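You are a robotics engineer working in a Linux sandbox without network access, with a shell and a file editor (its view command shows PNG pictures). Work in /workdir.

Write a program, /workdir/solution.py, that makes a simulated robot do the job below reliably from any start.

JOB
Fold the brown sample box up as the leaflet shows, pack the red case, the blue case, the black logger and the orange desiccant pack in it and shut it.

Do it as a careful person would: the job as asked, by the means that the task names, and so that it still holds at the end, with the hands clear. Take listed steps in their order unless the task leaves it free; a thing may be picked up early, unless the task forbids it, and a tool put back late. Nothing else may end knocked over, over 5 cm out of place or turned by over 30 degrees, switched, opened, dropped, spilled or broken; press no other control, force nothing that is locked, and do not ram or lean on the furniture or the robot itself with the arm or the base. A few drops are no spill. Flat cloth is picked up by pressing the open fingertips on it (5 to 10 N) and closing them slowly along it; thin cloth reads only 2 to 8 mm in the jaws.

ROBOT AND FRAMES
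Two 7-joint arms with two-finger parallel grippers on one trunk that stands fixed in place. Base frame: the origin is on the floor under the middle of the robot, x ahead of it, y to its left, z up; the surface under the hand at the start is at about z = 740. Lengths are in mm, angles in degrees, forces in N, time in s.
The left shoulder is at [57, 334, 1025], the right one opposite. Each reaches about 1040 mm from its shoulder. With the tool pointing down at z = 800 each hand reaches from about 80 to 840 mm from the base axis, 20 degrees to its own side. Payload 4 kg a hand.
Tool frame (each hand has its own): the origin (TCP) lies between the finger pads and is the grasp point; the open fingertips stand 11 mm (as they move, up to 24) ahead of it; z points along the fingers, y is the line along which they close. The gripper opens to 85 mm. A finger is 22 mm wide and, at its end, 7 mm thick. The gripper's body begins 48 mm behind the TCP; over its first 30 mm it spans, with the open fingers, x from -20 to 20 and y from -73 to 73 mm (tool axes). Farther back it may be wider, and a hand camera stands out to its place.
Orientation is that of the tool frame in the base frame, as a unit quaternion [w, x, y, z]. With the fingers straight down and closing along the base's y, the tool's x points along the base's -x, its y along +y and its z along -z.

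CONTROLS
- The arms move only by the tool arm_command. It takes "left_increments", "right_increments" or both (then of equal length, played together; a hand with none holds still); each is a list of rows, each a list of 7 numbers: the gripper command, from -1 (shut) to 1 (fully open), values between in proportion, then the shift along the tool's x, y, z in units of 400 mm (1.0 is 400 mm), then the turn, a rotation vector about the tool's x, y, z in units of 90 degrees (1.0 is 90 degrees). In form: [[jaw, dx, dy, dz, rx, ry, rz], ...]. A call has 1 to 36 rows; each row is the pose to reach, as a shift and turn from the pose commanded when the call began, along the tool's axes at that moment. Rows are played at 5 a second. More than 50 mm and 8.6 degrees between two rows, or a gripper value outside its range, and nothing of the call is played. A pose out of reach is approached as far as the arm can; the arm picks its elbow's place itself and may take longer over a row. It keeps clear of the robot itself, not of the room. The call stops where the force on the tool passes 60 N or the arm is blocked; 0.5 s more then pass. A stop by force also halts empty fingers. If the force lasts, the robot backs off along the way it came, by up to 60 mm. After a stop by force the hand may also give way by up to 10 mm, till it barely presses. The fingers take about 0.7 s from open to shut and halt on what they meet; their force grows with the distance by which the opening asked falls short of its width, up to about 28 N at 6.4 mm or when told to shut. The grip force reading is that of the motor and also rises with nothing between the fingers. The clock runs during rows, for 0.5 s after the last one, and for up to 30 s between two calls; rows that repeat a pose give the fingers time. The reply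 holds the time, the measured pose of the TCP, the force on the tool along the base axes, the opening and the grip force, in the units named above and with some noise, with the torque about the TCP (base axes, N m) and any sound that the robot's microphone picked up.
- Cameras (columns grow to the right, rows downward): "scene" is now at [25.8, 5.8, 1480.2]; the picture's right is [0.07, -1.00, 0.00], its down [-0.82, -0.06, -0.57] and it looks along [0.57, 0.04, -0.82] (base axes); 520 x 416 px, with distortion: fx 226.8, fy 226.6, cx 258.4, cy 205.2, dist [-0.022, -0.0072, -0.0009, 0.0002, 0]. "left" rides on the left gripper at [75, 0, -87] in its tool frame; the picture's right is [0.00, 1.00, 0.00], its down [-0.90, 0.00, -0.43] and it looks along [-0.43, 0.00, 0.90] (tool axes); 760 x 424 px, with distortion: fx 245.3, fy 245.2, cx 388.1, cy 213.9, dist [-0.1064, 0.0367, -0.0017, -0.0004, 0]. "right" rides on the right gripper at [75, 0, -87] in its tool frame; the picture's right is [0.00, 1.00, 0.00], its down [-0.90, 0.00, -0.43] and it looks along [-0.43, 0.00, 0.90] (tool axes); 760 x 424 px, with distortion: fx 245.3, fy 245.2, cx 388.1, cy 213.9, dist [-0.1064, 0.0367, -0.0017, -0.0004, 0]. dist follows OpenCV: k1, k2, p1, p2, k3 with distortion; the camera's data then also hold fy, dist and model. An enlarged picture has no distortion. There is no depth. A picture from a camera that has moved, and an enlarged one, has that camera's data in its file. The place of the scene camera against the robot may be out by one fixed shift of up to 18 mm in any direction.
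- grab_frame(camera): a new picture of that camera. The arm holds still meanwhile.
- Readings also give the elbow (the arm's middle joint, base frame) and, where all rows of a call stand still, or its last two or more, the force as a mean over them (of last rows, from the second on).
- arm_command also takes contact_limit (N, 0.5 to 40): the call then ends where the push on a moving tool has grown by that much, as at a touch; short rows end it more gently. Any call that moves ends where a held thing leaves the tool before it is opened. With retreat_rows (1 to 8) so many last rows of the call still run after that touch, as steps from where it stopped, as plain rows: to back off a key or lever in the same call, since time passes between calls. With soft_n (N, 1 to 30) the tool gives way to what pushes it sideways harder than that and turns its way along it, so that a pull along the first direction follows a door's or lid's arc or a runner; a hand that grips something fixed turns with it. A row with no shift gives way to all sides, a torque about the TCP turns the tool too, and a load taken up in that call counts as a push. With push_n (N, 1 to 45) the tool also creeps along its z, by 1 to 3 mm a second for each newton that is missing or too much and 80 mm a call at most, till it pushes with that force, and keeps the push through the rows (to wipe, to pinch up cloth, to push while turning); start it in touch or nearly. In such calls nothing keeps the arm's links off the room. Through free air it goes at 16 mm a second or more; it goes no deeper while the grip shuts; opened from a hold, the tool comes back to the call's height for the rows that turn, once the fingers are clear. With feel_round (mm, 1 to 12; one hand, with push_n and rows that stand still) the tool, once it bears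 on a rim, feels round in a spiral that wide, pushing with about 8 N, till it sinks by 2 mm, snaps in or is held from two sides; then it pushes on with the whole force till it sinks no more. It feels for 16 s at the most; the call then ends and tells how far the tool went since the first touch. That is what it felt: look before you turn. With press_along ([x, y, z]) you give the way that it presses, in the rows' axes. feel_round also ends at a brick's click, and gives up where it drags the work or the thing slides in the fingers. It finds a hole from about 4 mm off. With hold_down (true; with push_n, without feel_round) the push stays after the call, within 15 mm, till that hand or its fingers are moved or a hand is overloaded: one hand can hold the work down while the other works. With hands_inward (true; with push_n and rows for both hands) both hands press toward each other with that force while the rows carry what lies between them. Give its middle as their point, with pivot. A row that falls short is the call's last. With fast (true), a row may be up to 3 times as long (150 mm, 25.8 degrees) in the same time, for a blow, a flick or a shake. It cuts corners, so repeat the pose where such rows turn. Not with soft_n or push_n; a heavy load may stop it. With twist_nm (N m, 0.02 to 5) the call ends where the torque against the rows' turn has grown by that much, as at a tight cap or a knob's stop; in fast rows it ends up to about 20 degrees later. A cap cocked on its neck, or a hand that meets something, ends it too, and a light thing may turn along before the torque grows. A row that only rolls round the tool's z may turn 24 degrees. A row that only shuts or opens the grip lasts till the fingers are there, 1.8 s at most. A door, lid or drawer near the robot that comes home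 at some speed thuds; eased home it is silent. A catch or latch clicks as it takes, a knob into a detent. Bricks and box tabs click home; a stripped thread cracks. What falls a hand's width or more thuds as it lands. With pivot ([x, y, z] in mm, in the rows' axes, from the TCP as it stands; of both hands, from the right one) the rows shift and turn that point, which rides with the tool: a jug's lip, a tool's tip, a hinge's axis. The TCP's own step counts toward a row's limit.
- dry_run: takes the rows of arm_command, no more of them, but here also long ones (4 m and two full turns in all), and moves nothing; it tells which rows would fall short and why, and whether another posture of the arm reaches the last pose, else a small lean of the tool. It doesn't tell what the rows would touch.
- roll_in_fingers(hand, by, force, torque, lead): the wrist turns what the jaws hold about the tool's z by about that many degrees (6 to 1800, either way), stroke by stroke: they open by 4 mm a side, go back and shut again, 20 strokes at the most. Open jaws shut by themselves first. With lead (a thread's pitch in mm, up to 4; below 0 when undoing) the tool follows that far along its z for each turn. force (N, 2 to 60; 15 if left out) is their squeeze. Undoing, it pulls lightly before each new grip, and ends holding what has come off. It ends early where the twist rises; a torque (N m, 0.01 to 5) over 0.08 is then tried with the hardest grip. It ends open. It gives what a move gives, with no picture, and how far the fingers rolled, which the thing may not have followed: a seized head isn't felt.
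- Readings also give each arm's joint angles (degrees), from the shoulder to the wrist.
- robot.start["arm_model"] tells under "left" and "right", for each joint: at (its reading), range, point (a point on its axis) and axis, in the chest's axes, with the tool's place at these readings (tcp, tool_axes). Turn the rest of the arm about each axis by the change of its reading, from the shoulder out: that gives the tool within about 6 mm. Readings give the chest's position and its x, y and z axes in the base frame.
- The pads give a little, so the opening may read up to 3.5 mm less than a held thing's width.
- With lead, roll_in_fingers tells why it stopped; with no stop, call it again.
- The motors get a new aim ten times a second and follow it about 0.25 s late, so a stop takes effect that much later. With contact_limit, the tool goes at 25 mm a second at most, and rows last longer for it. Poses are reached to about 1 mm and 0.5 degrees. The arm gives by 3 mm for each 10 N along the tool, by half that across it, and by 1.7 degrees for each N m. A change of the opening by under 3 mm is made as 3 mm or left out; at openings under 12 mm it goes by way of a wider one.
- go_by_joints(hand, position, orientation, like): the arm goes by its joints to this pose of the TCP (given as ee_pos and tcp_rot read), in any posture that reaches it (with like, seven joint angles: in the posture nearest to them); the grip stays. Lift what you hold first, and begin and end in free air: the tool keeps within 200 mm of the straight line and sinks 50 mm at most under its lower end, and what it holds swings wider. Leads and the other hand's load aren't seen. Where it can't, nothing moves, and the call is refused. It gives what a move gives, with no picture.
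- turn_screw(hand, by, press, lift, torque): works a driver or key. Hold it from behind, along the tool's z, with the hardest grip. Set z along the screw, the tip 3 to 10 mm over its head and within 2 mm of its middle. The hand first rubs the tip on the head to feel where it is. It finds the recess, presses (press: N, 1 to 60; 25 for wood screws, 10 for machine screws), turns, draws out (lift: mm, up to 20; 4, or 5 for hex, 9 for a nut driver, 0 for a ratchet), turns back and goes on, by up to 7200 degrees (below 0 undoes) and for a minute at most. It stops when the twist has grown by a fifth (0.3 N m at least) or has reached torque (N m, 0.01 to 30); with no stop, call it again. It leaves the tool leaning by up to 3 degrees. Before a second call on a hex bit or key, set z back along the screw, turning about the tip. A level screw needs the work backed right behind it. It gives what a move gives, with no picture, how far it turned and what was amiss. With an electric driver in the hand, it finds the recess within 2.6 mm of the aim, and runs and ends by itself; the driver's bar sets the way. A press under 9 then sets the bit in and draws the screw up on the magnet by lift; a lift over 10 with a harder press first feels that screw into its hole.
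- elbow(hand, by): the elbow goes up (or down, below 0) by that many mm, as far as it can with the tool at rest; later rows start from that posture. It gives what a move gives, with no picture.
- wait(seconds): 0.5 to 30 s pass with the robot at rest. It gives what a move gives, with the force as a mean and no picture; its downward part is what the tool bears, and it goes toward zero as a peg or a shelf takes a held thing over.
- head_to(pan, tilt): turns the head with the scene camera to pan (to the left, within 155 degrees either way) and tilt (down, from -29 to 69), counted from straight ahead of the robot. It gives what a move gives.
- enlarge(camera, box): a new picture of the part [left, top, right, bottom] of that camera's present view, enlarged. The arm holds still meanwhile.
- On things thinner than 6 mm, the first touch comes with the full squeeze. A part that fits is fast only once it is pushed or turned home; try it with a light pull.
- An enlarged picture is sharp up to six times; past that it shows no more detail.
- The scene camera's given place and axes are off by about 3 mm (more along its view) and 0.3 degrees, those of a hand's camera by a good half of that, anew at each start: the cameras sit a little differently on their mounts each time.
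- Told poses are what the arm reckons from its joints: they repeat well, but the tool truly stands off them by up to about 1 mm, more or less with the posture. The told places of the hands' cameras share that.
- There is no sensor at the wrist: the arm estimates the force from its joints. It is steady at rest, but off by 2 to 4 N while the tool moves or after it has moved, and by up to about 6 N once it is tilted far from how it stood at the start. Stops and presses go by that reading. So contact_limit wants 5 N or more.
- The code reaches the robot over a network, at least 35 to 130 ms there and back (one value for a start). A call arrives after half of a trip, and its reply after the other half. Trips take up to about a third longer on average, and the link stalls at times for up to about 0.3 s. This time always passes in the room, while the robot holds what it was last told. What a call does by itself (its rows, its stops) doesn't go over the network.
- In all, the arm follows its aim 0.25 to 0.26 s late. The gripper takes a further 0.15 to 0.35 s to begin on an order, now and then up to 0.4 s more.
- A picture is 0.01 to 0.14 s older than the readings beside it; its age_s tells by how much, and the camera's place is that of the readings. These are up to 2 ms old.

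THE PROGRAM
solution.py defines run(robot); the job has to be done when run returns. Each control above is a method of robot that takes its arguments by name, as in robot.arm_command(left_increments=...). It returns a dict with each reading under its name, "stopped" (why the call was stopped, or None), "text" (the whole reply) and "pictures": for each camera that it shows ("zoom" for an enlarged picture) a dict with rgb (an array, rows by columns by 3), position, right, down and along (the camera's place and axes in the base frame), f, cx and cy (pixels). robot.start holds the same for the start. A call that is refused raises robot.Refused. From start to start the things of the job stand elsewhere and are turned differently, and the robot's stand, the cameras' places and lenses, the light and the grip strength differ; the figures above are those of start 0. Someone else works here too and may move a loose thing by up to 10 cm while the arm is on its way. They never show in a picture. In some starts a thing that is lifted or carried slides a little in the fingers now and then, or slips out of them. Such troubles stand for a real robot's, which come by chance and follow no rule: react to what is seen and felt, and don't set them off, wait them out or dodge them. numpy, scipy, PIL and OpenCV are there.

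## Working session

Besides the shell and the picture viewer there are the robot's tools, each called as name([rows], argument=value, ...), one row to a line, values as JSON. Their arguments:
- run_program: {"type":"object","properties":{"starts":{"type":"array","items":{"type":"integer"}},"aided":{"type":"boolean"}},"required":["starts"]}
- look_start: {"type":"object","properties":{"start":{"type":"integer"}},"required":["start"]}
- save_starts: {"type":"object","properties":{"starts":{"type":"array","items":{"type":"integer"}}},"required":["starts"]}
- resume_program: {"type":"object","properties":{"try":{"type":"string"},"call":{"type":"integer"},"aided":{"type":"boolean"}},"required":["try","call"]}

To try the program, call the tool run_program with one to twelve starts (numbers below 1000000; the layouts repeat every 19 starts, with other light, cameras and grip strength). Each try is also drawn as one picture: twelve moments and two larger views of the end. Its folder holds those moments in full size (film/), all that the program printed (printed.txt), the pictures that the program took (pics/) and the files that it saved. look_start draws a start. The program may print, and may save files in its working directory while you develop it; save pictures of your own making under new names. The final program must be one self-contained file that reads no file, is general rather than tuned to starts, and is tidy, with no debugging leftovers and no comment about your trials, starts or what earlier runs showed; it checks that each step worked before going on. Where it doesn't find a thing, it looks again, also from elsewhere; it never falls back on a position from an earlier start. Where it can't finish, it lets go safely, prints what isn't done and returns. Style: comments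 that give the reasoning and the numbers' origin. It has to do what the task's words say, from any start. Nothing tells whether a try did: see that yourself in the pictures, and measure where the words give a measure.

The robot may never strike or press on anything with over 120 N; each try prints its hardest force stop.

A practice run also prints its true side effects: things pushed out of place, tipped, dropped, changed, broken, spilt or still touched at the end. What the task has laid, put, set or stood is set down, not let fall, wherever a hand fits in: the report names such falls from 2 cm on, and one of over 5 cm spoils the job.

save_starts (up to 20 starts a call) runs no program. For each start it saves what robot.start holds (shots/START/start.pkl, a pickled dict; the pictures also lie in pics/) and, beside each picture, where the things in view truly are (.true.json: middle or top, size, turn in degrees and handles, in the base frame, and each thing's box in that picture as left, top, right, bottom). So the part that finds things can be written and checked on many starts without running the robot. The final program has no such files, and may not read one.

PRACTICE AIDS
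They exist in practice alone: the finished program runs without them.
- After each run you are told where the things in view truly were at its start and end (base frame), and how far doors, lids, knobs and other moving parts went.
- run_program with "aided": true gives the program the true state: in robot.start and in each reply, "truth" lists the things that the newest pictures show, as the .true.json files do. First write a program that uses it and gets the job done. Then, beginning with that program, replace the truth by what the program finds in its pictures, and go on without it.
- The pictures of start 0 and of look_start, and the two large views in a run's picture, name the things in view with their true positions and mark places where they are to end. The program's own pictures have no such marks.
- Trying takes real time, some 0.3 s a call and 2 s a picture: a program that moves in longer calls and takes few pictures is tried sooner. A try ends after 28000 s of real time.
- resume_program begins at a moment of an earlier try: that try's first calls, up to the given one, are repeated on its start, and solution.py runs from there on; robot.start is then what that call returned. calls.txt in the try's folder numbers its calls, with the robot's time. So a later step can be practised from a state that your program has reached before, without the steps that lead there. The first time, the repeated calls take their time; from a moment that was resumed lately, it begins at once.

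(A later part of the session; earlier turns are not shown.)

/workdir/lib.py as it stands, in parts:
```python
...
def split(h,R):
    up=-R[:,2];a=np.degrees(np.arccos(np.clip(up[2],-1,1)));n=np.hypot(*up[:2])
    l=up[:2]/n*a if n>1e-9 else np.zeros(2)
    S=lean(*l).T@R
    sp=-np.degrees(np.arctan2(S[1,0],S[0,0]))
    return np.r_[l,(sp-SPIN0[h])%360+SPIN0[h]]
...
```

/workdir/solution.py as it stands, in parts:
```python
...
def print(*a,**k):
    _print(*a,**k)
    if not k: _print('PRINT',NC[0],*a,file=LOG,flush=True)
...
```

run_program(starts=[232,233,236,237,244,243,275,965], aided=true)

```text
start 232: the program ran to its end; ended at 680 s after 391 calls; force stops 0; side effects: box lid is still touched; picture: runs/078_start232/film.png
truly, at the start (base frame, mm): brown sample box middle [470.0, -160.0, 741.0], turned -156.0 degrees; red case middle [733.0, 135.0, 755.0], turned 82.0 degrees; brown sample box inside top [470.0, -162.0, 743.0], turned -156.0 degrees; blue case middle [662.0, 148.0, 755.0], turned 75.0 degrees; black logger middle [592.0, 162.0, 754.0], turned 81.0 degrees; orange desiccant pack middle [521.0, 176.0, 755.0], turned 77.0 degrees; manifold y valve middle [632.0, 429.0, 785.0], turned 90.0 degrees; goods board middle [627.0, 155.0, 743.0], turned 79.0 degrees; manifold y valve middle [732.0, 429.0, 785.0], turned 90.0 degrees; manifold y valve middle [632.0, 501.0, 785.0], turned 90.0 degrees; valve board middle [685.0, 465.0, 751.0], turned -90.0 degrees; manifold y valve middle [732.0, 501.0, 785.0], turned 90.0 degrees; brown sample box right side middle [364.0, -207.0, 741.0], turned to 0.0 degrees (shut 90.0, open 0.0); brown sample box right back ear middle [407.0, -303.0, 741.0], turned to 0.0 degrees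 (shut 90.0, open 0.0); brown sample box back wall middle [513.0, -257.0, 741.0], turned to -0.0 degrees (shut 90.0, open 0.0); brown sample box right front ear middle [321.0, -109.0, 741.0], turned to -0.0 degrees (shut 90.0, open 0.0)
truly, at the end (base frame, mm): brown sample box middle [430.0, -139.0, 786.0], turned 179.0 degrees; brown sample box inside top [430.0, -142.0, 786.0], turned 179.0 degrees; black logger middle [592.0, 162.0, 754.0], turned 81.0 degrees; orange desiccant pack middle [521.0, 176.0, 755.0], turned 77.0 degrees; brown sample box lid middle [428.0, -333.0, 741.0], turned to 1.3 degrees (shut 90.0, open 0.0); brown sample box right lid wing middle [343.0, -336.0, 760.0], turned to 94.9 degrees (shut 90.0, open 0.0); brown sample box left lid wing middle [514.0, -337.0, 760.0], turned to 94.0 degrees (shut 90.0, open 0.0); brown sample box lid flap middle [427.0, -422.0, 757.0], turned to 52.4 degrees (shut 90.0, open 0.0); brown sample box back wall middle [429.0, -233.0, 742.0], turned to 30.5 degrees (shut 90.0, open 0.0); brown sample box right back ear middle [364.0, -220.0, 763.0], turned to 84.1 degrees (shut 90.0, open 0.0); brown sample box left back ear middle [494.0, -221.0, 764.0], turned to 85.0 degrees (shut 90.0, open 0.0); brown sample box right side middle [338.0, -151.0, 806.0], turned to 89.6 degrees (shut 90.0, open 0.0); brown sample box left side middle [521.0, -153.0, 806.0], turned to 89.5 degrees (shut 90.0, open 0.0); brown sample box wall top middle [430.0, -98.0, 868.0], turned to 92.9 degrees (shut 90.0, open 0.0); brown sample box inner wall middle [430.0, -89.0, 845.0], turned to 86.2 degrees (shut 90.0, open 0.0); brown sample box front wall middle [430.0, -83.0, 849.0], turned to 89.4 degrees (shut 90.0, open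 0.0)
truly, parts that move: brown sample box right side turns from 90 (shut) to 0 (open) degrees: 0 at the start, 0 to 155.8 on the way, 89.6 at the end; brown sample box right back ear turns from 90 (shut) to 0 (open) degrees: 0 at the start, -62.2 to 143 on the way, 84.1 at the end; brown sample box back wall turns from 90 (shut) to 0 (open) degrees: -0 at the start, -2 to 77.7 on the way, 30.5 at the end; brown sample box right front ear turns from 90 (shut) to 0 (open) degrees: -0 at the start, -62.3 to 145.2 on the way, 89.6 at the end; brown sample box front wall turns from 90 (shut) to 0 (open) degrees: -0 at the start, -0.2 to 90.6 on the way, 89.4 at the end; brown sample box wall top turns from 90 (shut) to 0 (open) degrees: -0 at the start, -1.8 to 95 on the way, 92.9 at the end; brown sample box left side turns from 90 (shut) to 0 (open) degrees: 0 at the start, 0 to 145.4 on the way, 89.5 at the end; brown sample box inner wall turns from 90 (shut) to 0 (open) degrees: 0 at the start, 0 to 124.5 on the way, 86.2 at the end
finished 391

start 233: the program ran to its end; ended at 675 s after 372 calls; force stops 0; side effects: box lid is still touched; picture: runs/078_start233/film.png
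truly, at the start (base frame, mm): brown sample box middle [533.0, -80.0, 741.0], turned 157.0 degrees; red case middle [508.0, 195.0, 755.0], turned -79.0 degrees; brown sample box inside top [532.0, -81.0, 743.0], turned 157.0 degrees; blue case middle [579.0, 205.0, 755.0], turned -86.0 degrees; black logger middle [650.0, 215.0, 754.0], turned -80.0 degrees; orange desiccant pack middle [721.0, 226.0, 755.0], turned -84.0 degrees; brown sample box back wall middle [491.0, -177.0, 741.0], turned to -0.0 degrees (shut 90.0, open 0.0); brown sample box left back ear middle [598.0, -222.0, 741.0], turned to 0.0 degrees (shut 90.0, open 0.0); brown sample box left side middle [639.0, -125.0, 741.0], turned to 0.0 degrees (shut 90.0, open 0.0); brown sample box lid middle [452.0, -270.0, 741.0], turned to -0.0 degrees (shut 90.0, open 0.0); brown sample box right back ear middle [385.0, -131.0, 741.0], turned to 0.0 degrees (shut 90.0, open 0.0); brown sample box right side middle [426.0, -34.0, 741.0], turned to 0.0 degrees (shut 90.0, open 0.0); brown sample box left lid wing middle [547.0, -314.0, 741.0], turned to 0.0 degrees (shut 90.0, open 0.0); brown sample box front wall middle [574.0, 17.0, 741.0], turned to -0.0 degrees (shut 90.0, open 0.0); brown sample box right lid wing middle [353.0, -231.0, 741.0], turned to 0.0 degrees (shut 90.0, open 0.0); brown sample box left front ear middle [681.0, -26.0, 741.0], turned to -0.0 degrees (shut 90.0, open 0.0)
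truly, at the end (base frame, mm): brown sample box middle [467.0, -110.0, 787.0], turned -179.0 degrees; red case middle [508.0, 195.0, 755.0], turned -79.0 degrees; brown sample box inside top [467.0, -113.0, 787.0], turned -179.0 degrees; blue case middle [579.0, 205.0, 755.0], turned -86.0 degrees; brown sample box lid middle [470.0, -304.0, 741.0], turned to 2.2 degrees (shut 90.0, open 0.0); brown sample box right lid wing middle [385.0, -309.0, 760.0], turned to 94.8 degrees (shut 90.0, open 0.0); brown sample box left lid wing middle [556.0, -306.0, 760.0], turned to 94.7 degrees (shut 90.0, open 0.0); brown sample box lid flap middle [471.0, -393.0, 757.0], turned to 51.8 degrees (shut 90.0, open 0.0); brown sample box back wall middle [469.0, -204.0, 742.0], turned to 29.8 degrees (shut 90.0, open 0.0); brown sample box right back ear middle [404.0, -193.0, 764.0], turned to 84.1 degrees (shut 90.0, open 0.0); brown sample box left back ear middle [533.0, -191.0, 764.0], turned to 84.5 degrees (shut 90.0, open 0.0); brown sample box left side middle [559.0, -122.0, 807.0], turned to 89.6 degrees (shut 90.0, open 0.0); brown sample box right side middle [376.0, -125.0, 807.0], turned to 89.6 degrees (shut 90.0, open 0.0); brown sample box wall top middle [467.0, -69.0, 869.0], turned to 92.8 degrees (shut 90.0, open 0.0); brown sample box front wall middle [466.0, -54.0, 850.0], turned to 89.4 degrees (shut 90.0, open 0.0); leaflet middle [845.0, -112.0, 873.0], turned -80.0 degrees
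truly, parts that move: brown sample box back wall turns from 90 (shut) to 0 (open) degrees: -0 at the start, -2.2 to 75.4 on the way, 29.8 at the end; brown sample box left back ear turns from 90 (shut) to 0 (open) degrees: 0 at the start, -27.2 to 144.2 on the way, 84.5 at the end; brown sample box left side turns from 90 (shut) to 0 (open) degrees: 0 at the start, 0 to 145.9 on the way, 89.6 at the end; brown sample box lid turns from 90 (shut) to 0 (open) degrees: -0 at the start, -0.2 to 19 on the way, 2.2 at the end; brown sample box right back ear turns from 90 (shut) to 0 (open) degrees: 0 at the start, -64.9 to 143.2 on the way, 84.1 at the end; brown sample box right side turns from 90 (shut) to 0 (open) degrees: 0 at the start, 0 to 156.6 on the way, 89.6 at the end; brown sample box left lid wing turns from 90 (shut) to 0 (open) degrees: 0 at the start, 0 to 159.3 on the way, 94.7 at the end; brown sample box front wall turns from 90 (shut) to 0 (open) degrees: -0 at the start, -0.2 to 90.5 on the way, 89.4 at the end
finished 372

start 236: the program ran to its end; ended at 660 s after 362 calls; force stops 0; side effects: box lid is still touched; picture: runs/078_start236/film.png
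truly, at the start (base frame, mm): brown sample box middle [491.0, -186.0, 741.0], turned -177.0 degrees; red case middle [558.0, 140.0, 755.0], turned -67.0 degrees; brown sample box inside top [491.0, -188.0, 743.0], turned -177.0 degrees; blue case middle [626.0, 164.0, 755.0], turned -74.0 degrees; black logger middle [693.0, 189.0, 754.0], turned -68.0 degrees; orange desiccant pack middle [761.0, 213.0, 755.0], turned -72.0 degrees; goods board middle [660.0, 176.0, 743.0], turned -70.0 degrees; manifold y valve middle [632.0, 429.0, 785.0], turned 90.0 degrees; brown sample box right side middle [375.0, -193.0, 741.0], turned to 0.0 degrees (shut 90.0, open 0.0); brown sample box inner wall middle [482.0, -26.0, 741.0], turned to -0.0 degrees (shut 90.0, open 0.0); brown sample box right front ear middle [369.0, -85.0, 741.0], turned to -0.0 degrees (shut 90.0, open 0.0); brown sample box front wall middle [485.0, -81.0, 741.0], turned to -0.0 degrees (shut 90.0, open 0.0); brown sample box wall top middle [483.0, -53.0, 741.0], turned to -0.0 degrees (shut 90.0, open 0.0); brown sample box right back ear middle [381.0, -298.0, 741.0], turned to 0.0 degrees (shut 90.0, open 0.0); brown sample box back wall middle [496.0, -292.0, 741.0], turned to -0.0 degrees (shut 90.0, open 0.0); brown sample box left side middle [606.0, -180.0, 741.0], turned to 0.0 degrees (shut 90.0, open 0.0)
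truly, at the end (base frame, mm): brown sample box middle [427.0, -145.0, 786.0], turned -179.0 degrees; red case middle [558.0, 140.0, 755.0], turned -67.0 degrees; brown sample box inside top [427.0, -147.0, 786.0], turned -179.0 degrees; blue case middle [626.0, 164.0, 755.0], turned -74.0 degrees; brown sample box lid middle [430.0, -338.0, 741.0], turned to 0.1 degrees (shut 90.0, open 0.0); brown sample box right lid wing middle [344.0, -342.0, 760.0], turned to 93.9 degrees (shut 90.0, open 0.0); brown sample box left lid wing middle [515.0, -340.0, 760.0], turned to 95.2 degrees (shut 90.0, open 0.0); brown sample box lid flap middle [431.0, -426.0, 757.0], turned to 53.2 degrees (shut 90.0, open 0.0); brown sample box back wall middle [429.0, -237.0, 741.0], turned to 32.8 degrees (shut 90.0, open 0.0); brown sample box left back ear middle [493.0, -225.0, 762.0], turned to 84.6 degrees (shut 90.0, open 0.0); brown sample box right back ear middle [364.0, -226.0, 762.0], turned to 84.5 degrees (shut 90.0, open 0.0); brown sample box left side middle [519.0, -157.0, 806.0], turned to 89.6 degrees (shut 90.0, open 0.0); brown sample box right side middle [336.0, -159.0, 806.0], turned to 89.5 degrees (shut 90.0, open 0.0); brown sample box wall top middle [427.0, -105.0, 869.0], turned to 92.8 degrees (shut 90.0, open 0.0); brown sample box inner wall middle [427.0, -95.0, 846.0], turned to 86.3 degrees (shut 90.0, open 0.0); brown sample box front wall middle [427.0, -89.0, 850.0], turned to 89.4 degrees (shut 90.0, open 0.0)
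truly, parts that move: brown sample box right side turns from 90 (shut) to 0 (open) degrees: 0 at the start, 0 to 150.3 on the way, 89.5 at the end; brown sample box inner wall turns from 90 (shut) to 0 (open) degrees: -0 at the start, -0 to 123.7 on the way, 86.3 at the end; brown sample box right front ear turns from 90 (shut) to 0 (open) degrees: -0 at the start, -42.8 to 145.6 on the way, 89.6 at the end; brown sample box front wall turns from 90 (shut) to 0 (open) degrees: -0 at the start, -0.2 to 90.6 on the way, 89.4 at the end; brown sample box wall top turns from 90 (shut) to 0 (open) degrees: -0 at the start, -3.2 to 95 on the way, 92.8 at the end; brown sample box right back ear turns from 90 (shut) to 0 (open) degrees: 0 at the start, -42.7 to 143.4 on the way, 84.5 at the end; brown sample box back wall turns from 90 (shut) to 0 (open) degrees: -0 at the start, -1.9 to 82.7 on the way, 32.8 at the end; brown sample box left side turns from 90 (shut) to 0 (open) degrees: 0 at the start, 0 to 147.3 on the way, 89.6 at the end
finished 362

start 237: the program ran to its end; ended at 630 s after 341 calls; force stops 0; side effects: box lid is still touched; picture: runs/078_start237/film.png
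truly, at the start (base frame, mm): brown sample box middle [458.0, -215.0, 741.0], turned 169.0 degrees; red case middle [601.0, 157.0, 755.0], turned -106.0 degrees; brown sample box inside top [458.0, -217.0, 743.0], turned 169.0 degrees; blue case middle [669.0, 133.0, 755.0], turned -113.0 degrees; black logger middle [737.0, 109.0, 754.0], turned -107.0 degrees; orange desiccant pack middle [805.0, 85.0, 755.0], turned -111.0 degrees; brown sample box left back ear middle [552.0, -340.0, 741.0], turned to 0.0 degrees (shut 90.0, open 0.0); brown sample box left side middle [572.0, -237.0, 741.0], turned to 0.0 degrees (shut 90.0, open 0.0); brown sample box back wall middle [439.0, -319.0, 741.0], turned to -0.0 degrees (shut 90.0, open 0.0); brown sample box left lid wing middle [523.0, -441.0, 741.0], turned to 0.0 degrees (shut 90.0, open 0.0); brown sample box lid middle [420.0, -418.0, 741.0], turned to 0.0 degrees (shut 90.0, open 0.0); brown sample box left front ear middle [592.0, -131.0, 741.0], turned to -0.0 degrees (shut 90.0, open 0.0); brown sample box front wall middle [478.0, -111.0, 741.0], turned to -0.0 degrees (shut 90.0, open 0.0); leaflet middle [779.0, -219.0, 873.0], turned -82.0 degrees; brown sample box right back ear middle [325.0, -297.0, 741.0], turned to 0.0 degrees (shut 90.0, open 0.0); brown sample box right side middle [345.0, -194.0, 741.0], turned to 0.0 degrees (shut 90.0, open 0.0)
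truly, at the end (base frame, mm): brown sample box middle [435.0, -144.0, 786.0], turned -180.0 degrees; red case middle [601.0, 157.0, 755.0], turned -106.0 degrees; brown sample box inside top [435.0, -146.0, 786.0], turned -180.0 degrees; brown sample box lid middle [436.0, -337.0, 741.0], turned to 0.1 degrees (shut 90.0, open 0.0); brown sample box right lid wing middle [350.0, -341.0, 760.0], turned to 95.4 degrees (shut 90.0, open 0.0); brown sample box left lid wing middle [521.0, -340.0, 760.0], turned to 94.7 degrees (shut 90.0, open 0.0); brown sample box lid flap middle [436.0, -426.0, 757.0], turned to 51.8 degrees (shut 90.0, open 0.0); brown sample box back wall middle [435.0, -237.0, 741.0], turned to 32.8 degrees (shut 90.0, open 0.0); brown sample box left back ear middle [500.0, -225.0, 762.0], turned to 85.2 degrees (shut 90.0, open 0.0); brown sample box right back ear middle [371.0, -225.0, 762.0], turned to 84.6 degrees (shut 90.0, open 0.0); brown sample box left side middle [527.0, -157.0, 806.0], turned to 89.6 degrees (shut 90.0, open 0.0); brown sample box right side middle [344.0, -158.0, 806.0], turned to 89.6 degrees (shut 90.0, open 0.0); brown sample box wall top middle [435.0, -104.0, 869.0], turned to 92.9 degrees (shut 90.0, open 0.0); brown sample box inner wall middle [435.0, -95.0, 847.0], turned to 86.2 degrees (shut 90.0, open 0.0); brown sample box front wall middle [435.0, -89.0, 851.0], turned to 89.4 degrees (shut 90.0, open 0.0); leaflet middle [779.0, -219.0, 873.0], turned -82.0 degrees
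truly, parts that move: brown sample box left back ear turns from 90 (shut) to 0 (open) degrees: 0 at the start, -27.4 to 145.5 on the way, 85.2 at the end; brown sample box left side turns from 90 (shut) to 0 (open) degrees: 0 at the start, 0 to 146 on the way, 89.6 at the end; brown sample box back wall turns from 90 (shut) to 0 (open) degrees: -0 at the start, -1.9 to 82.4 on the way, 32.8 at the end; brown sample box left lid wing turns from 90 (shut) to 0 (open) degrees: 0 at the start, 0 to 159.3 on the way, 94.7 at the end; brown sample box lid turns from 90 (shut) to 0 (open) degrees: 0 at the start, -0.2 to 9.8 on the way, 0.1 at the end; brown sample box left front ear turns from 90 (shut) to 0 (open) degrees: -0 at the start, -27.5 to 145.5 on the way, 89.6 at the end; brown sample box front wall turns from 90 (shut) to 0 (open) degrees: -0 at the start, -0.2 to 90.7 on the way, 89.4 at the end; brown sample box right back ear turns from 90 (shut) to 0 (open) degrees: 0 at the start, -46.2 to 144.2 on the way, 84.6 at the end
finished 341

start 244: the program ran to its end; ended at 698 s after 392 calls; force stops 0; side effects: box lid is still touched; picture: runs/078_start244/film.png
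truly, at the start (base frame, mm): brown sample box middle [501.0, -171.0, 741.0], turned 179.0 degrees; red case middle [456.0, 88.0, 755.0], turned -88.0 degrees; brown sample box inside top [501.0, -173.0, 743.0], turned 179.0 degrees; blue case middle [528.0, 87.0, 755.0], turned -95.0 degrees; black logger middle [600.0, 86.0, 754.0], turned -89.0 degrees; orange desiccant pack middle [672.0, 85.0, 755.0], turned -93.0 degrees; brown sample box back wall middle [499.0, -277.0, 741.0], turned to -0.0 degrees (shut 90.0, open 0.0); manifold y valve middle [632.0, 379.0, 785.0], turned 90.0 degrees; brown sample box left side middle [617.0, -174.0, 741.0], turned to 0.0 degrees (shut 90.0, open 0.0); brown sample box right side middle [385.0, -169.0, 741.0], turned to 0.0 degrees (shut 90.0, open 0.0); brown sample box left back ear middle [614.0, -279.0, 741.0], turned to 0.0 degrees (shut 90.0, open 0.0); brown sample box right back ear middle [383.0, -274.0, 741.0], turned to 0.0 degrees (shut 90.0, open 0.0); goods board middle [564.0, 86.0, 743.0], turned -91.0 degrees; brown sample box front wall middle [503.0, -65.0, 741.0], turned to -0.0 degrees (shut 90.0, open 0.0); brown sample box lid middle [497.0, -377.0, 741.0], turned to 0.0 degrees (shut 90.0, open 0.0); brown sample box wall top middle [504.0, -38.0, 741.0], turned to -0.0 degrees (shut 90.0, open 0.0)
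truly, at the end (base frame, mm): brown sample box middle [423.0, -148.0, 785.0], turned -179.0 degrees; red case middle [456.0, 88.0, 755.0], turned -88.0 degrees; brown sample box inside top [423.0, -150.0, 786.0], turned -179.0 degrees; blue case middle [528.0, 87.0, 755.0], turned -95.0 degrees; brown sample box lid middle [426.0, -341.0, 741.0], turned to 0.0 degrees (shut 90.0, open 0.0); brown sample box right lid wing middle [341.0, -346.0, 760.0], turned to 94.8 degrees (shut 90.0, open 0.0); brown sample box left lid wing middle [511.0, -343.0, 760.0], turned to 95.4 degrees (shut 90.0, open 0.0); brown sample box lid flap middle [428.0, -428.0, 758.0], turned to 57.7 degrees (shut 90.0, open 0.0); brown sample box back wall middle [424.0, -241.0, 741.0], turned to 32.3 degrees (shut 90.0, open 0.0); brown sample box left back ear middle [489.0, -228.0, 762.0], turned to 85.1 degrees (shut 90.0, open 0.0); brown sample box right back ear middle [359.0, -230.0, 762.0], turned to 84.4 degrees (shut 90.0, open 0.0); brown sample box left side middle [515.0, -159.0, 806.0], turned to 89.6 degrees (shut 90.0, open 0.0); brown sample box right side middle [331.0, -162.0, 806.0], turned to 89.5 degrees (shut 90.0, open 0.0); brown sample box wall top middle [422.0, -107.0, 868.0], turned to 92.8 degrees (shut 90.0, open 0.0); brown sample box inner wall middle [422.0, -98.0, 845.0], turned to 86.3 degrees (shut 90.0, open 0.0); brown sample box front wall middle [422.0, -92.0, 849.0], turned to 89.4 degrees (shut 90.0, open 0.0)
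truly, parts that move: brown sample box back wall turns from 90 (shut) to 0 (open) degrees: -0 at the start, -1.8 to 82.3 on the way, 32.3 at the end; brown sample box left side turns from 90 (shut) to 0 (open) degrees: 0 at the start, 0 to 146.7 on the way, 89.6 at the end; brown sample box right side turns from 90 (shut) to 0 (open) degrees: 0 at the start, 0 to 154.8 on the way, 89.5 at the end; brown sample box left back ear turns from 90 (shut) to 0 (open) degrees: 0 at the start, -27.9 to 145 on the way, 85.1 at the end; brown sample box right back ear turns from 90 (shut) to 0 (open) degrees: 0 at the start, -59 to 141.7 on the way, 84.4 at the end; brown sample box front wall turns from 90 (shut) to 0 (open) degrees: -0 at the start, -0.2 to 90.6 on the way, 89.4 at the end; brown sample box lid turns from 90 (shut) to 0 (open) degrees: 0 at the start, -0.3 to 10.2 on the way, 0 at the end; brown sample box wall top turns from 90 (shut) to 0 (open) degrees: -0 at the start, -3.2 to 95 on the way, 92.8 at the end
finished 392

start 243: the program ran to its end; ended at 657 s after 355 calls; force stops 0; side effects: box lid is still touched; picture: runs/078_start243/film.png
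truly, at the start (base frame, mm): brown sample box middle [358.0, -205.0, 741.0], turned 172.0 degrees; red case middle [588.0, 73.0, 755.0], turned 97.0 degrees; brown sample box inside top [358.0, -206.0, 743.0], turned 172.0 degrees; blue case middle [516.0, 68.0, 755.0], turned 90.0 degrees; black logger middle [445.0, 64.0, 754.0], turned 96.0 degrees; orange desiccant pack middle [373.0, 59.0, 755.0], turned 92.0 degrees; manifold y valve middle [532.0, 329.0, 785.0], turned 90.0 degrees; leaflet middle [656.0, -283.0, 873.0], turned -104.0 degrees; manifold y valve middle [632.0, 329.0, 785.0], turned 90.0 degrees; goods board middle [480.0, 66.0, 743.0], turned 94.0 degrees; brown sample box left side middle [473.0, -220.0, 741.0], turned to 0.0 degrees (shut 90.0, open 0.0); manifold y valve middle [532.0, 401.0, 785.0], turned 90.0 degrees; brown sample box left back ear middle [458.0, -325.0, 741.0], turned to 0.0 degrees (shut 90.0, open 0.0); manifold y valve middle [632.0, 401.0, 785.0], turned 90.0 degrees; valve board middle [585.0, 365.0, 751.0], turned -90.0 degrees; brown sample box left front ear middle [487.0, -114.0, 741.0], turned to -0.0 degrees (shut 90.0, open 0.0)
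truly, at the end (base frame, mm): brown sample box middle [334.0, -193.0, 787.0], turned -180.0 degrees; brown sample box inside top [334.0, -195.0, 788.0], turned -180.0 degrees; black logger middle [445.0, 64.0, 754.0], turned 96.0 degrees; orange desiccant pack middle [373.0, 59.0, 755.0], turned 92.0 degrees; brown sample box lid middle [334.0, -386.0, 741.0], turned to 2.1 degrees (shut 90.0, open 0.0); brown sample box left lid wing middle [420.0, -389.0, 760.0], turned to 95.9 degrees (shut 90.0, open 0.0); brown sample box right lid wing middle [248.0, -389.0, 760.0], turned to 93.3 degrees (shut 90.0, open 0.0); brown sample box lid flap middle [334.0, -473.0, 758.0], turned to 57.8 degrees (shut 90.0, open 0.0); brown sample box back wall middle [334.0, -286.0, 742.0], turned to 30.6 degrees (shut 90.0, open 0.0); brown sample box left back ear middle [399.0, -273.0, 764.0], turned to 85.2 degrees (shut 90.0, open 0.0); brown sample box right back ear middle [270.0, -274.0, 764.0], turned to 84.3 degrees (shut 90.0, open 0.0); brown sample box left side middle [426.0, -206.0, 808.0], turned to 89.6 degrees (shut 90.0, open 0.0); brown sample box right side middle [243.0, -206.0, 808.0], turned to 89.6 degrees (shut 90.0, open 0.0); brown sample box wall top middle [334.0, -152.0, 870.0], turned to 92.8 degrees (shut 90.0, open 0.0); brown sample box inner wall middle [334.0, -143.0, 848.0], turned to 86.3 degrees (shut 90.0, open 0.0); brown sample box front wall middle [334.0, -137.0, 852.0], turned to 89.4 degrees (shut 90.0, open 0.0)
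truly, parts that move: brown sample box left side turns from 90 (shut) to 0 (open) degrees: 0 at the start, 0 to 148.2 on the way, 89.6 at the end; brown sample box left back ear turns from 90 (shut) to 0 (open) degrees: 0 at the start, -34 to 145.2 on the way, 85.2 at the end; brown sample box left front ear turns from 90 (shut) to 0 (open) degrees: -0 at the start, -34 to 147 on the way, 89.6 at the end; brown sample box back wall turns from 90 (shut) to 0 (open) degrees: -0 at the start, -1.3 to 76.8 on the way, 30.6 at the end; brown sample box left lid wing turns from 90 (shut) to 0 (open) degrees: 0 at the start, 0 to 161.3 on the way, 95.9 at the end; brown sample box lid flap turns from 90 (shut) to 0 (open) degrees: 0 at the start, -3.5 to 100.6 on the way, 57.8 at the end; brown sample box lid turns from 90 (shut) to 0 (open) degrees: 0 at the start, -0.3 to 17.2 on the way, 2.1 at the end; brown sample box right lid wing turns from 90 (shut) to 0 (open) degrees: 0 at the start, 0 to 157.1 on the way, 93.3 at the end
finished 355

start 275: the program ran to its end; ended at 662 s after 382 calls; force stops 0; side effects: box lid is still touched; picture: runs/078_start275/film.png
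truly, at the start (base frame, mm): brown sample box middle [458.0, -215.0, 741.0], turned 169.0 degrees; red case middle [601.0, 157.0, 755.0], turned -106.0 degrees; brown sample box inside top [458.0, -217.0, 743.0], turned 169.0 degrees; blue case middle [669.0, 133.0, 755.0], turned -113.0 degrees; black logger middle [737.0, 109.0, 754.0], turned -107.0 degrees; orange desiccant pack middle [805.0, 85.0, 755.0], turned -111.0 degrees; brown sample box left side middle [572.0, -237.0, 741.0], turned to 0.0 degrees (shut 90.0, open 0.0); brown sample box front wall middle [478.0, -111.0, 741.0], turned to -0.0 degrees (shut 90.0, open 0.0); brown sample box back wall middle [439.0, -319.0, 741.0], turned to -0.0 degrees (shut 90.0, open 0.0); brown sample box left front ear middle [592.0, -131.0, 741.0], turned to -0.0 degrees (shut 90.0, open 0.0); brown sample box wall top middle [483.0, -84.0, 741.0], turned to -0.0 degrees (shut 90.0, open 0.0); brown sample box left back ear middle [552.0, -340.0, 741.0], turned to 0.0 degrees (shut 90.0, open 0.0); brown sample box inner wall middle [488.0, -58.0, 741.0], turned to 0.0 degrees (shut 90.0, open 0.0); brown sample box right side middle [345.0, -194.0, 741.0], turned to 0.0 degrees (shut 90.0, open 0.0); manifold y valve middle [632.0, 379.0, 785.0], turned 90.0 degrees; goods board middle [703.0, 121.0, 743.0], turned -109.0 degrees
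truly, at the end (base frame, mm): brown sample box middle [425.0, -147.0, 785.0], turned -180.0 degrees; red case middle [601.0, 157.0, 755.0], turned -106.0 degrees; brown sample box inside top [425.0, -149.0, 785.0], turned -180.0 degrees; brown sample box lid middle [426.0, -340.0, 741.0], turned to 0.0 degrees (shut 90.0, open 0.0); brown sample box right lid wing middle [341.0, -344.0, 760.0], turned to 95.0 degrees (shut 90.0, open 0.0); brown sample box left lid wing middle [511.0, -343.0, 760.0], turned to 96.1 degrees (shut 90.0, open 0.0); brown sample box lid flap middle [427.0, -429.0, 757.0], turned to 52.0 degrees (shut 90.0, open 0.0); brown sample box back wall middle [425.0, -240.0, 741.0], turned to 32.1 degrees (shut 90.0, open 0.0); brown sample box left back ear middle [490.0, -227.0, 762.0], turned to 84.4 degrees (shut 90.0, open 0.0); brown sample box right back ear middle [361.0, -228.0, 762.0], turned to 84.4 degrees (shut 90.0, open 0.0); brown sample box left side middle [517.0, -159.0, 805.0], turned to 89.5 degrees (shut 90.0, open 0.0); brown sample box right side middle [333.0, -160.0, 805.0], turned to 89.6 degrees (shut 90.0, open 0.0); brown sample box wall top middle [425.0, -106.0, 867.0], turned to 93.0 degrees (shut 90.0, open 0.0); brown sample box inner wall middle [424.0, -96.0, 845.0], turned to 86.1 degrees (shut 90.0, open 0.0); brown sample box front wall middle [424.0, -90.0, 849.0], turned to 89.4 degrees (shut 90.0, open 0.0); leaflet middle [779.0, -219.0, 873.0], turned -82.0 degrees
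truly, parts that move: brown sample box left side turns from 90 (shut) to 0 (open) degrees: 0 at the start, 0 to 147.3 on the way, 89.5 at the end; brown sample box front wall turns from 90 (shut) to 0 (open) degrees: -0 at the start, -0.2 to 90.7 on the way, 89.4 at the end; brown sample box back wall turns from 90 (shut) to 0 (open) degrees: -0 at the start, -2.2 to 82.8 on the way, 32.1 at the end; brown sample box left front ear turns from 90 (shut) to 0 (open) degrees: -0 at the start, -30.1 to 145.2 on the way, 89.6 at the end; brown sample box wall top turns from 90 (shut) to 0 (open) degrees: -0 at the start, -1.9 to 95.1 on the way, 93 at the end; brown sample box left back ear turns from 90 (shut) to 0 (open) degrees: 0 at the start, -30 to 143.2 on the way, 84.4 at the end; brown sample box inner wall turns from 90 (shut) to 0 (open) degrees: 0 at the start, 0 to 124.6 on the way, 86.1 at the end; brown sample box right side turns from 90 (shut) to 0 (open) degrees: 0 at the start, 0 to 151.9 on the way, 89.6 at the end
finished 382

start 965: the program ran to its end; ended at 642 s after 348 calls; force stops 0; side effects: box lid is still touched; picture: runs/078_start965/film.png
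truly, at the start (base frame, mm): brown sample box middle [358.0, -205.0, 741.0], turned 172.0 degrees; red case middle [588.0, 73.0, 755.0], turned 97.0 degrees; brown sample box inside top [358.0, -206.0, 743.0], turned 172.0 degrees; blue case middle [516.0, 68.0, 755.0], turned 90.0 degrees; black logger middle [445.0, 64.0, 754.0], turned 96.0 degrees; orange desiccant pack middle [373.0, 59.0, 755.0], turned 92.0 degrees; leaflet middle [656.0, -283.0, 873.0], turned -104.0 degrees; brown sample box left side middle [473.0, -220.0, 741.0], turned to 0.0 degrees (shut 90.0, open 0.0); brown sample box left back ear middle [458.0, -325.0, 741.0], turned to 0.0 degrees (shut 90.0, open 0.0); manifold y valve middle [532.0, 329.0, 785.0], turned 90.0 degrees; brown sample box left front ear middle [487.0, -114.0, 741.0], turned to -0.0 degrees (shut 90.0, open 0.0); brown sample box back wall middle [344.0, -309.0, 741.0], turned to -0.0 degrees (shut 90.0, open 0.0); goods board middle [480.0, 66.0, 743.0], turned 94.0 degrees; brown sample box front wall middle [373.0, -100.0, 741.0], turned to -0.0 degrees (shut 90.0, open 0.0); brown sample box left lid wing middle [434.0, -426.0, 741.0], turned to 0.0 degrees (shut 90.0, open 0.0); manifold y valve middle [532.0, 401.0, 785.0], turned 90.0 degrees
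truly, at the end (base frame, mm): brown sample box middle [333.0, -198.0, 785.0], turned 180.0 degrees; brown sample box inside top [333.0, -200.0, 786.0], turned 180.0 degrees; black logger middle [445.0, 64.0, 754.0], turned 96.0 degrees; orange desiccant pack middle [373.0, 59.0, 755.0], turned 92.0 degrees; brown sample box lid middle [333.0, -391.0, 741.0], turned to 0.0 degrees (shut 90.0, open 0.0); brown sample box right lid wing middle [247.0, -394.0, 760.0], turned to 93.0 degrees (shut 90.0, open 0.0); brown sample box left lid wing middle [418.0, -394.0, 760.0], turned to 96.0 degrees (shut 90.0, open 0.0); brown sample box lid flap middle [333.0, -479.0, 757.0], turned to 54.5 degrees (shut 90.0, open 0.0); brown sample box back wall middle [333.0, -291.0, 741.0], turned to 32.4 degrees (shut 90.0, open 0.0); brown sample box right back ear middle [268.0, -279.0, 762.0], turned to 84.6 degrees (shut 90.0, open 0.0); brown sample box left back ear middle [397.0, -279.0, 762.0], turned to 84.6 degrees (shut 90.0, open 0.0); brown sample box right side middle [241.0, -210.0, 806.0], turned to 89.6 degrees (shut 90.0, open 0.0); brown sample box left side middle [424.0, -211.0, 806.0], turned to 89.6 degrees (shut 90.0, open 0.0); brown sample box wall top middle [333.0, -157.0, 868.0], turned to 92.9 degrees (shut 90.0, open 0.0); brown sample box inner wall middle [333.0, -147.0, 846.0], turned to 86.3 degrees (shut 90.0, open 0.0); brown sample box front wall middle [333.0, -141.0, 850.0], turned to 89.4 degrees (shut 90.0, open 0.0)
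truly, parts that move: brown sample box left side turns from 90 (shut) to 0 (open) degrees: 0 at the start, 0 to 149.4 on the way, 89.6 at the end; brown sample box left back ear turns from 90 (shut) to 0 (open) degrees: 0 at the start, -38.9 to 144.1 on the way, 84.6 at the end; brown sample box left front ear turns from 90 (shut) to 0 (open) degrees: -0 at the start, -39 to 146.5 on the way, 89.6 at the end; brown sample box back wall turns from 90 (shut) to 0 (open) degrees: -0 at the start, -1.4 to 82.3 on the way, 32.4 at the end; brown sample box front wall turns from 90 (shut) to 0 (open) degrees: -0 at the start, -0.2 to 90.6 on the way, 89.4 at the end; brown sample box left lid wing turns from 90 (shut) to 0 (open) degrees: 0 at the start, 0 to 161.4 on the way, 96 at the end; brown sample box lid flap turns from 90 (shut) to 0 (open) degrees: 0 at the start, -2.2 to 99.2 on the way, 54.5 at the end; brown sample box lid turns from 90 (shut) to 0 (open) degrees: 0 at the start, -0.3 to 10.2 on the way, 0 at the end
finished 348
```

```bash
cd /workdir && python3 cr2.py 2,15 078; grep -h PRINT runs/078*/log.txt
```

```text
078_start232
  2 in+15 free z+0.3,+0.0,-0.1 F-4,-10,-16 arcF-18 OK20
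  15 in+8 free z+0.2,-0.0,+0.9,+0.6 F-6,-10,-12,-17 arcF-15 OK27
078_start233
  2 in+12 free z-0.4,-0.8,-0.7,-0.9 F-4,-10,-12,-16 arcF-18 OK21
  15 in+1 free z+0.3,-0.3 F-5,-16 arcF-18 OK24
078_start236
  2 in+5 free z+0.2,+0.4,+0.3,+0.1,+0.1 F-4,-6,-10,-13,-14 arcF1 OK4
  2 in+6 free z-0.1,+0.0,-0.2,-0.3 F-1,-5,-11,-14 arcF-5 OK33
  15 in+7 free z+0.3,+0.3,+0.3,+1.2 F-7,-9,-11,-14 arcF-13 OK26
078_start237
  2 in+6 free z-1.3,-1.2,-1.2,-1.4 F-3,-9,-11,-13 arcF-14 OK25
  15 in+15 free z+0.4,+0.3,+0.3,+0.4 F-5,-10,-12,-15 arcF-14 OK25
078_start243
  2 in+48 tabl z+0.3,+0.5,+0.3,+0.3 F-5,-8,-13,-15 arcF-17 OK19
  15 in+8 free z-0.2,-0.3 F-14,-17 arcF-2 fail
  15 in+8 free z+0.8,+0.7,+1.5 F-6,-10,-15 arcF-14 OK26
078_start244
  2 in+15 free z+0.4,+0.3,+0.1,+0.0 F-4,-9,-13,-15 arcF-18 OK22
  15 in+4 free z+0.6,+0.4,+1.1,+0.7 F-3,-9,-11,-15 arcF-15 OK26
078_start275
  2 in+16 free z+0.0,+0.2,+0.0,+0.0 F-4,-8,-13,-15 arcF-15 OK22
  15 in+5 free z-0.7,+0.0,-0.2,+0.2 F-6,-10,-13,-16 arcF-16 OK26
078_start965
  2 in+48 tabl z+0.1,-0.2,+0.0,-0.1 F-4,-8,-12,-15 arcF-17 OK19
  15 in+8 free z+0.2,+0.0,+0.1 F-2,-11,-14 arcF-13 OK27
PRINT 391 finished 391
PRINT 372 finished 372
PRINT 362 finished 362
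PRINT 341 finished 341
PRINT 355 finished 355
PRINT 392 finished 392
PRINT 382 finished 382
PRINT 348 finished 348
```

```bash
cd /workdir && cp -r src src_079 && cat src/[a-h]_*.py > solution.py && python3 - <<'E'
s=open('solution.py').read()
compile(s,'s','exec')
import re
print(len(s.split('\n')),max(map(len,s.split('\n'))),repr(s[-80:]))
print([w for w in ('open(','truth','pickle','start0','print(') if w in s])
E
python3 -m pyflakes solution.py 2>&1 | head; cp solution.py final_079.py; for k in 4 5 6 7 8 9 10 11 12 13 14 15; do echo -n "$((1900+k)) "; done
```

```text
1669 112 "rouble}.')\n    print('Not done: ' + '; '.join(name for name, *_ in todo) + '.')\n"
['print(']
python3.13: No module named pyflakes
1904 1905 1906 1907 1908 1909 1910 1911 1912 1913 1914 1915 
```

run_program(starts=[1904,1905,1906,1907,1908,1909,1910,1911,1912,1913,1914,1915])

```text
start 1904: the program ran to its end; ended at 987 s after 534 calls; force stops 0; side effects: none; picture: runs/079_start1904/film.png
truly, at the start (base frame, mm): brown sample box middle [470.0, -161.0, 741.0], turned -156.0 degrees; red case middle [733.0, 135.0, 755.0], turned 82.0 degrees; brown sample box inside top [470.0, -162.0, 743.0], turned -156.0 degrees; blue case middle [662.0, 148.0, 755.0], turned 75.0 degrees; black logger middle [592.0, 162.0, 754.0], turned 81.0 degrees; orange desiccant pack middle [521.0, 175.0, 755.0], turned 77.0 degrees; brown sample box back wall middle [513.0, -257.0, 741.0], turned to -0.0 degrees (shut 90.0, open 0.0); brown sample box left side middle [575.0, -114.0, 741.0], turned to 0.0 degrees (shut 90.0, open 0.0); brown sample box left back ear middle [618.0, -210.0, 741.0], turned to 0.0 degrees (shut 90.0, open 0.0); brown sample box front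 wall middle [427.0, -64.0, 741.0], turned to -0.0 degrees (shut 90.0, open 0.0); brown sample box right side middle [364.0, -207.0, 741.0], turned to 0.0 degrees (shut 90.0, open 0.0); brown sample box left front ear middle [532.0, -15.0, 741.0], turned to -0.0 degrees (shut 90.0, open 0.0); brown sample box wall top middle [416.0, -39.0, 741.0], turned to -0.0 degrees (shut 90.0, open 0.0); brown sample box right back ear middle [407.0, -304.0, 741.0], turned to 0.0 degrees (shut 90.0, open 0.0); brown sample box lid middle [553.0, -349.0, 741.0], turned to 0.0 degrees (shut 90.0, open 0.0); manifold y valve middle [632.0, 429.0, 785.0], turned 90.0 degrees
truly, at the end (base frame, mm): brown sample box middle [430.0, -135.0, 741.0], turned 178.0 degrees; brown sample box wall top middle [432.0, -57.0, 789.0], turned to 92.1 degrees (shut 90.0, open 0.0); brown sample box back wall middle [428.0, -218.0, 766.0], turned to 87.4 degrees (shut 90.0, open 0.0); brown sample box front wall middle [432.0, -54.0, 766.0], turned to 89.4 degrees (shut 90.0, open 0.0); brown sample box inner wall middle [432.0, -60.0, 766.0], turned to 87.6 degrees (shut 90.0, open 0.0); brown sample box lid flap middle [432.0, -65.0, 768.0], turned to 85.7 degrees (shut 90.0, open 0.0); brown sample box right front ear middle [369.0, -55.0, 766.0], turned to 89.6 degrees (shut 90.0, open 0.0); brown sample box right back ear middle [363.0, -212.0, 766.0], turned to 89.4 degrees (shut 90.0, open 0.0); brown sample box lid middle [430.0, -142.0, 788.0], turned to 93.3 degrees (shut 90.0, open 0.0); goods board middle [627.0, 155.0, 743.0], turned 79.0 degrees; brown sample box left lid wing middle [515.0, -142.0, 770.0], turned to 94.6 degrees (shut 90.0, open 0.0); brown sample box right lid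 wing middle [344.0, -137.0, 770.0], turned to 94.6 degrees (shut 90.0, open 0.0); brown sample box left side middle [521.0, -138.0, 766.0], turned to 89.5 degrees (shut 90.0, open 0.0); brown sample box right side middle [338.0, -133.0, 766.0], turned to 89.5 degrees (shut 90.0, open 0.0); manifold y valve middle [632.0, 429.0, 785.0], turned 90.0 degrees
truly, parts that move: brown sample box back wall turns from 90 (shut) to 0 (open) degrees: -0 at the start, -2 to 90.5 on the way, 87.4 at the end; brown sample box left side turns from 90 (shut) to 0 (open) degrees: 0 at the start, 0 to 144.8 on the way, 89.5 at the end; brown sample box left back ear turns from 90 (shut) to 0 (open) degrees: 0 at the start, -24.1 to 143.5 on the way, 89.4 at the end; brown sample box front wall turns from 90 (shut) to 0 (open) degrees: -0 at the start, -0.2 to 90.7 on the way, 89.4 at the end; brown sample box right side turns from 90 (shut) to 0 (open) degrees: 0 at the start, 0 to 155.4 on the way, 89.5 at the end; brown sample box left front ear turns from 90 (shut) to 0 (open) degrees: -0 at the start, -24.1 to 148.6 on the way, 89.6 at the end; brown sample box wall top turns from 90 (shut) to 0 (open) degrees: -0 at the start, -2.2 to 95.1 on the way, 92.1 at the end; brown sample box right back ear turns from 90 (shut) to 0 (open) degrees: 0 at the start, -60.9 to 140.7 on the way, 89.4 at the end
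The box is folded, packed and shut.

start 1905: the program ran to its end; ended at 1095 s after 638 calls; force stops 0; side effects: none; picture: runs/079_start1905/film.png
truly, at the start (base frame, mm): brown sample box middle [533.0, -80.0, 741.0], turned 157.0 degrees; red case middle [508.0, 195.0, 755.0], turned -79.0 degrees; brown sample box inside top [532.0, -81.0, 743.0], turned 157.0 degrees; blue case middle [579.0, 205.0, 755.0], turned -86.0 degrees; black logger middle [650.0, 215.0, 754.0], turned -80.0 degrees; orange desiccant pack middle [721.0, 226.0, 755.0], turned -84.0 degrees; brown sample box back wall middle [491.0, -177.0, 741.0], turned to -0.0 degrees (shut 90.0, open 0.0); brown sample box left back ear middle [598.0, -222.0, 741.0], turned to 0.0 degrees (shut 90.0, open 0.0); brown sample box left side middle [639.0, -125.0, 741.0], turned to 0.0 degrees (shut 90.0, open 0.0); brown sample box right back ear middle [385.0, -131.0, 741.0], turned to 0.0 degrees (shut 90.0, open 0.0); brown sample box right side middle [426.0, -34.0, 741.0], turned to 0.0 degrees (shut 90.0, open 0.0); brown sample box lid middle [452.0, -270.0, 741.0], turned to -0.0 degrees (shut 90.0, open 0.0); brown sample box front wall middle [574.0, 17.0, 741.0], turned to -0.0 degrees (shut 90.0, open 0.0); brown sample box left lid wing middle [547.0, -314.0, 741.0], turned to 0.0 degrees (shut 90.0, open 0.0); brown sample box wall top middle [585.0, 43.0, 741.0], turned to -0.0 degrees (shut 90.0, open 0.0); brown sample box left front ear middle [681.0, -26.0, 741.0], turned to -0.0 degrees (shut 90.0, open 0.0)
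truly, at the end (base frame, mm): brown sample box middle [466.0, -40.0, 741.0], turned -177.0 degrees; red case middle [504.0, -29.0, 752.0], turned -177.0 degrees; brown sample box inside top [466.0, -42.0, 743.0], turned -177.0 degrees; blue case middle [499.0, 13.0, 752.0], turned -177.0 degrees; black logger middle [428.0, -64.0, 751.0], turned -177.0 degrees; orange desiccant pack middle [426.0, -27.0, 752.0], turned -177.0 degrees; brown sample box lid flap middle [481.0, -288.0, 872.0], turned to 58.3 degrees (shut 90.0, open 0.0); brown sample box lid middle [477.0, -226.0, 809.0], turned to 3.9 degrees (shut 90.0, open 0.0); brown sample box right lid wing middle [391.0, -224.0, 826.0], turned to 95.6 degrees (shut 90.0, open 0.0); brown sample box left lid wing middle [562.0, -213.0, 826.0], turned to 94.1 degrees (shut 90.0, open 0.0); brown sample box back wall middle [472.0, -143.0, 754.0], turned to 30.4 degrees (shut 90.0, open 0.0); brown sample box right back ear middle [406.0, -125.0, 766.0], turned to 84.0 degrees (shut 90.0, open 0.0); brown sample box left back ear middle [535.0, -116.0, 766.0], turned to 86.2 degrees (shut 90.0, open 0.0); brown sample box right side middle [374.0, -46.0, 766.0], turned to 89.5 degrees (shut 90.0, open 0.0); brown sample box left side middle [558.0, -35.0, 766.0], turned to 89.5 degrees (shut 90.0, open 0.0); brown sample box wall top middle [461.0, 38.0, 790.0], turned to 89.1 degrees (shut 90.0, open 0.0)
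truly, parts that move: brown sample box back wall turns from 90 (shut) to 0 (open) degrees: -0 at the start, -2.4 to 76.8 on the way, 30.4 at the end; brown sample box left back ear turns from 90 (shut) to 0 (open) degrees: 0 at the start, -20.7 to 147 on the way, 86.2 at the end; brown sample box left side turns from 90 (shut) to 0 (open) degrees: 0 at the start, 0 to 143.6 on the way, 89.5 at the end; brown sample box right back ear turns from 90 (shut) to 0 (open) degrees: 0 at the start, -64 to 142.3 on the way, 84 at the end; brown sample box right side turns from 90 (shut) to 0 (open) degrees: 0 at the start, 0 to 156.3 on the way, 89.5 at the end; brown sample box lid turns from 90 (shut) to 0 (open) degrees: -0 at the start, -0.2 to 16.4 on the way, 3.9 at the end; brown sample box front wall turns from 90 (shut) to 0 (open) degrees: -0 at the start, -0.2 to 90.6 on the way, 89.4 at the end; brown sample box left lid wing turns from 90 (shut) to 0 (open) degrees: 0 at the start, 0 to 158.5 on the way, 94.1 at the end
Could not pack the goods: the orange pack cannot be made out.
packing the red case: the fingers landed on something by the red case
Could not pack the goods: the orange pack cannot be made out.
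Not done: pack the goods; shut the lid.

start 1906: the program ran to its end; ended at 913 s after 511 calls; force stops 0; side effects: none; picture: runs/079_start1906/film.png
truly, at the start (base frame, mm): brown sample box middle [362.0, -241.0, 741.0], turned -164.0 degrees; red case middle [687.0, 35.0, 755.0], turned 85.0 degrees; brown sample box inside top [363.0, -243.0, 743.0], turned -164.0 degrees; blue case middle [616.0, 44.0, 755.0], turned 78.0 degrees; black logger middle [544.0, 54.0, 754.0], turned 84.0 degrees; orange desiccant pack middle [473.0, 63.0, 755.0], turned 80.0 degrees; manifold y valve middle [532.0, 329.0, 785.0], turned 90.0 degrees; goods board middle [580.0, 49.0, 743.0], turned 82.0 degrees; leaflet middle [655.0, -294.0, 873.0], turned -89.0 degrees; manifold y valve middle [632.0, 329.0, 785.0], turned 90.0 degrees; brown sample box left side middle [473.0, -208.0, 741.0], turned to 0.0 degrees (shut 90.0, open 0.0); brown sample box left back ear middle [503.0, -309.0, 741.0], turned to 0.0 degrees (shut 90.0, open 0.0); manifold y valve middle [532.0, 401.0, 785.0], turned 90.0 degrees; valve board middle [585.0, 365.0, 751.0], turned -90.0 degrees; brown sample box back wall middle [392.0, -342.0, 741.0], turned to -0.0 degrees (shut 90.0, open 0.0); manifold y valve middle [632.0, 401.0, 785.0], turned 90.0 degrees
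truly, at the end (base frame, mm): brown sample box middle [368.0, -166.0, 741.0], turned 180.0 degrees; brown sample box wall top middle [368.0, -87.0, 789.0], turned to 92.3 degrees (shut 90.0, open 0.0); brown sample box back wall middle [368.0, -249.0, 766.0], turned to 87.5 degrees (shut 90.0, open 0.0); brown sample box front wall middle [368.0, -84.0, 766.0], turned to 89.4 degrees (shut 90.0, open 0.0); brown sample box inner wall middle [368.0, -91.0, 766.0], turned to 86.9 degrees (shut 90.0, open 0.0); brown sample box right back ear middle [303.0, -244.0, 766.0], turned to 89.4 degrees (shut 90.0, open 0.0); brown sample box lid flap middle [368.0, -96.0, 765.0], turned to 85.4 degrees (shut 90.0, open 0.0); brown sample box right front ear middle [305.0, -88.0, 766.0], turned to 89.6 degrees (shut 90.0, open 0.0); brown sample box lid middle [368.0, -173.0, 787.0], turned to 94.3 degrees (shut 90.0, open 0.0); goods board middle [580.0, 49.0, 743.0], turned 82.0 degrees; brown sample box left lid wing middle [453.0, -171.0, 769.0], turned to 93.6 degrees (shut 90.0, open 0.0); brown sample box right lid wing middle [283.0, -170.0, 769.0], turned to 97.1 degrees (shut 90.0, open 0.0); brown sample box left side middle [459.0, -166.0, 766.0], turned to 89.5 degrees (shut 90.0, open 0.0); brown sample box right side middle [276.0, -166.0, 766.0], turned to 89.5 degrees (shut 90.0, open 0.0); leaflet middle [655.0, -294.0, 873.0], turned -89.0 degrees; manifold y valve middle [532.0, 329.0, 785.0], turned 90.0 degrees
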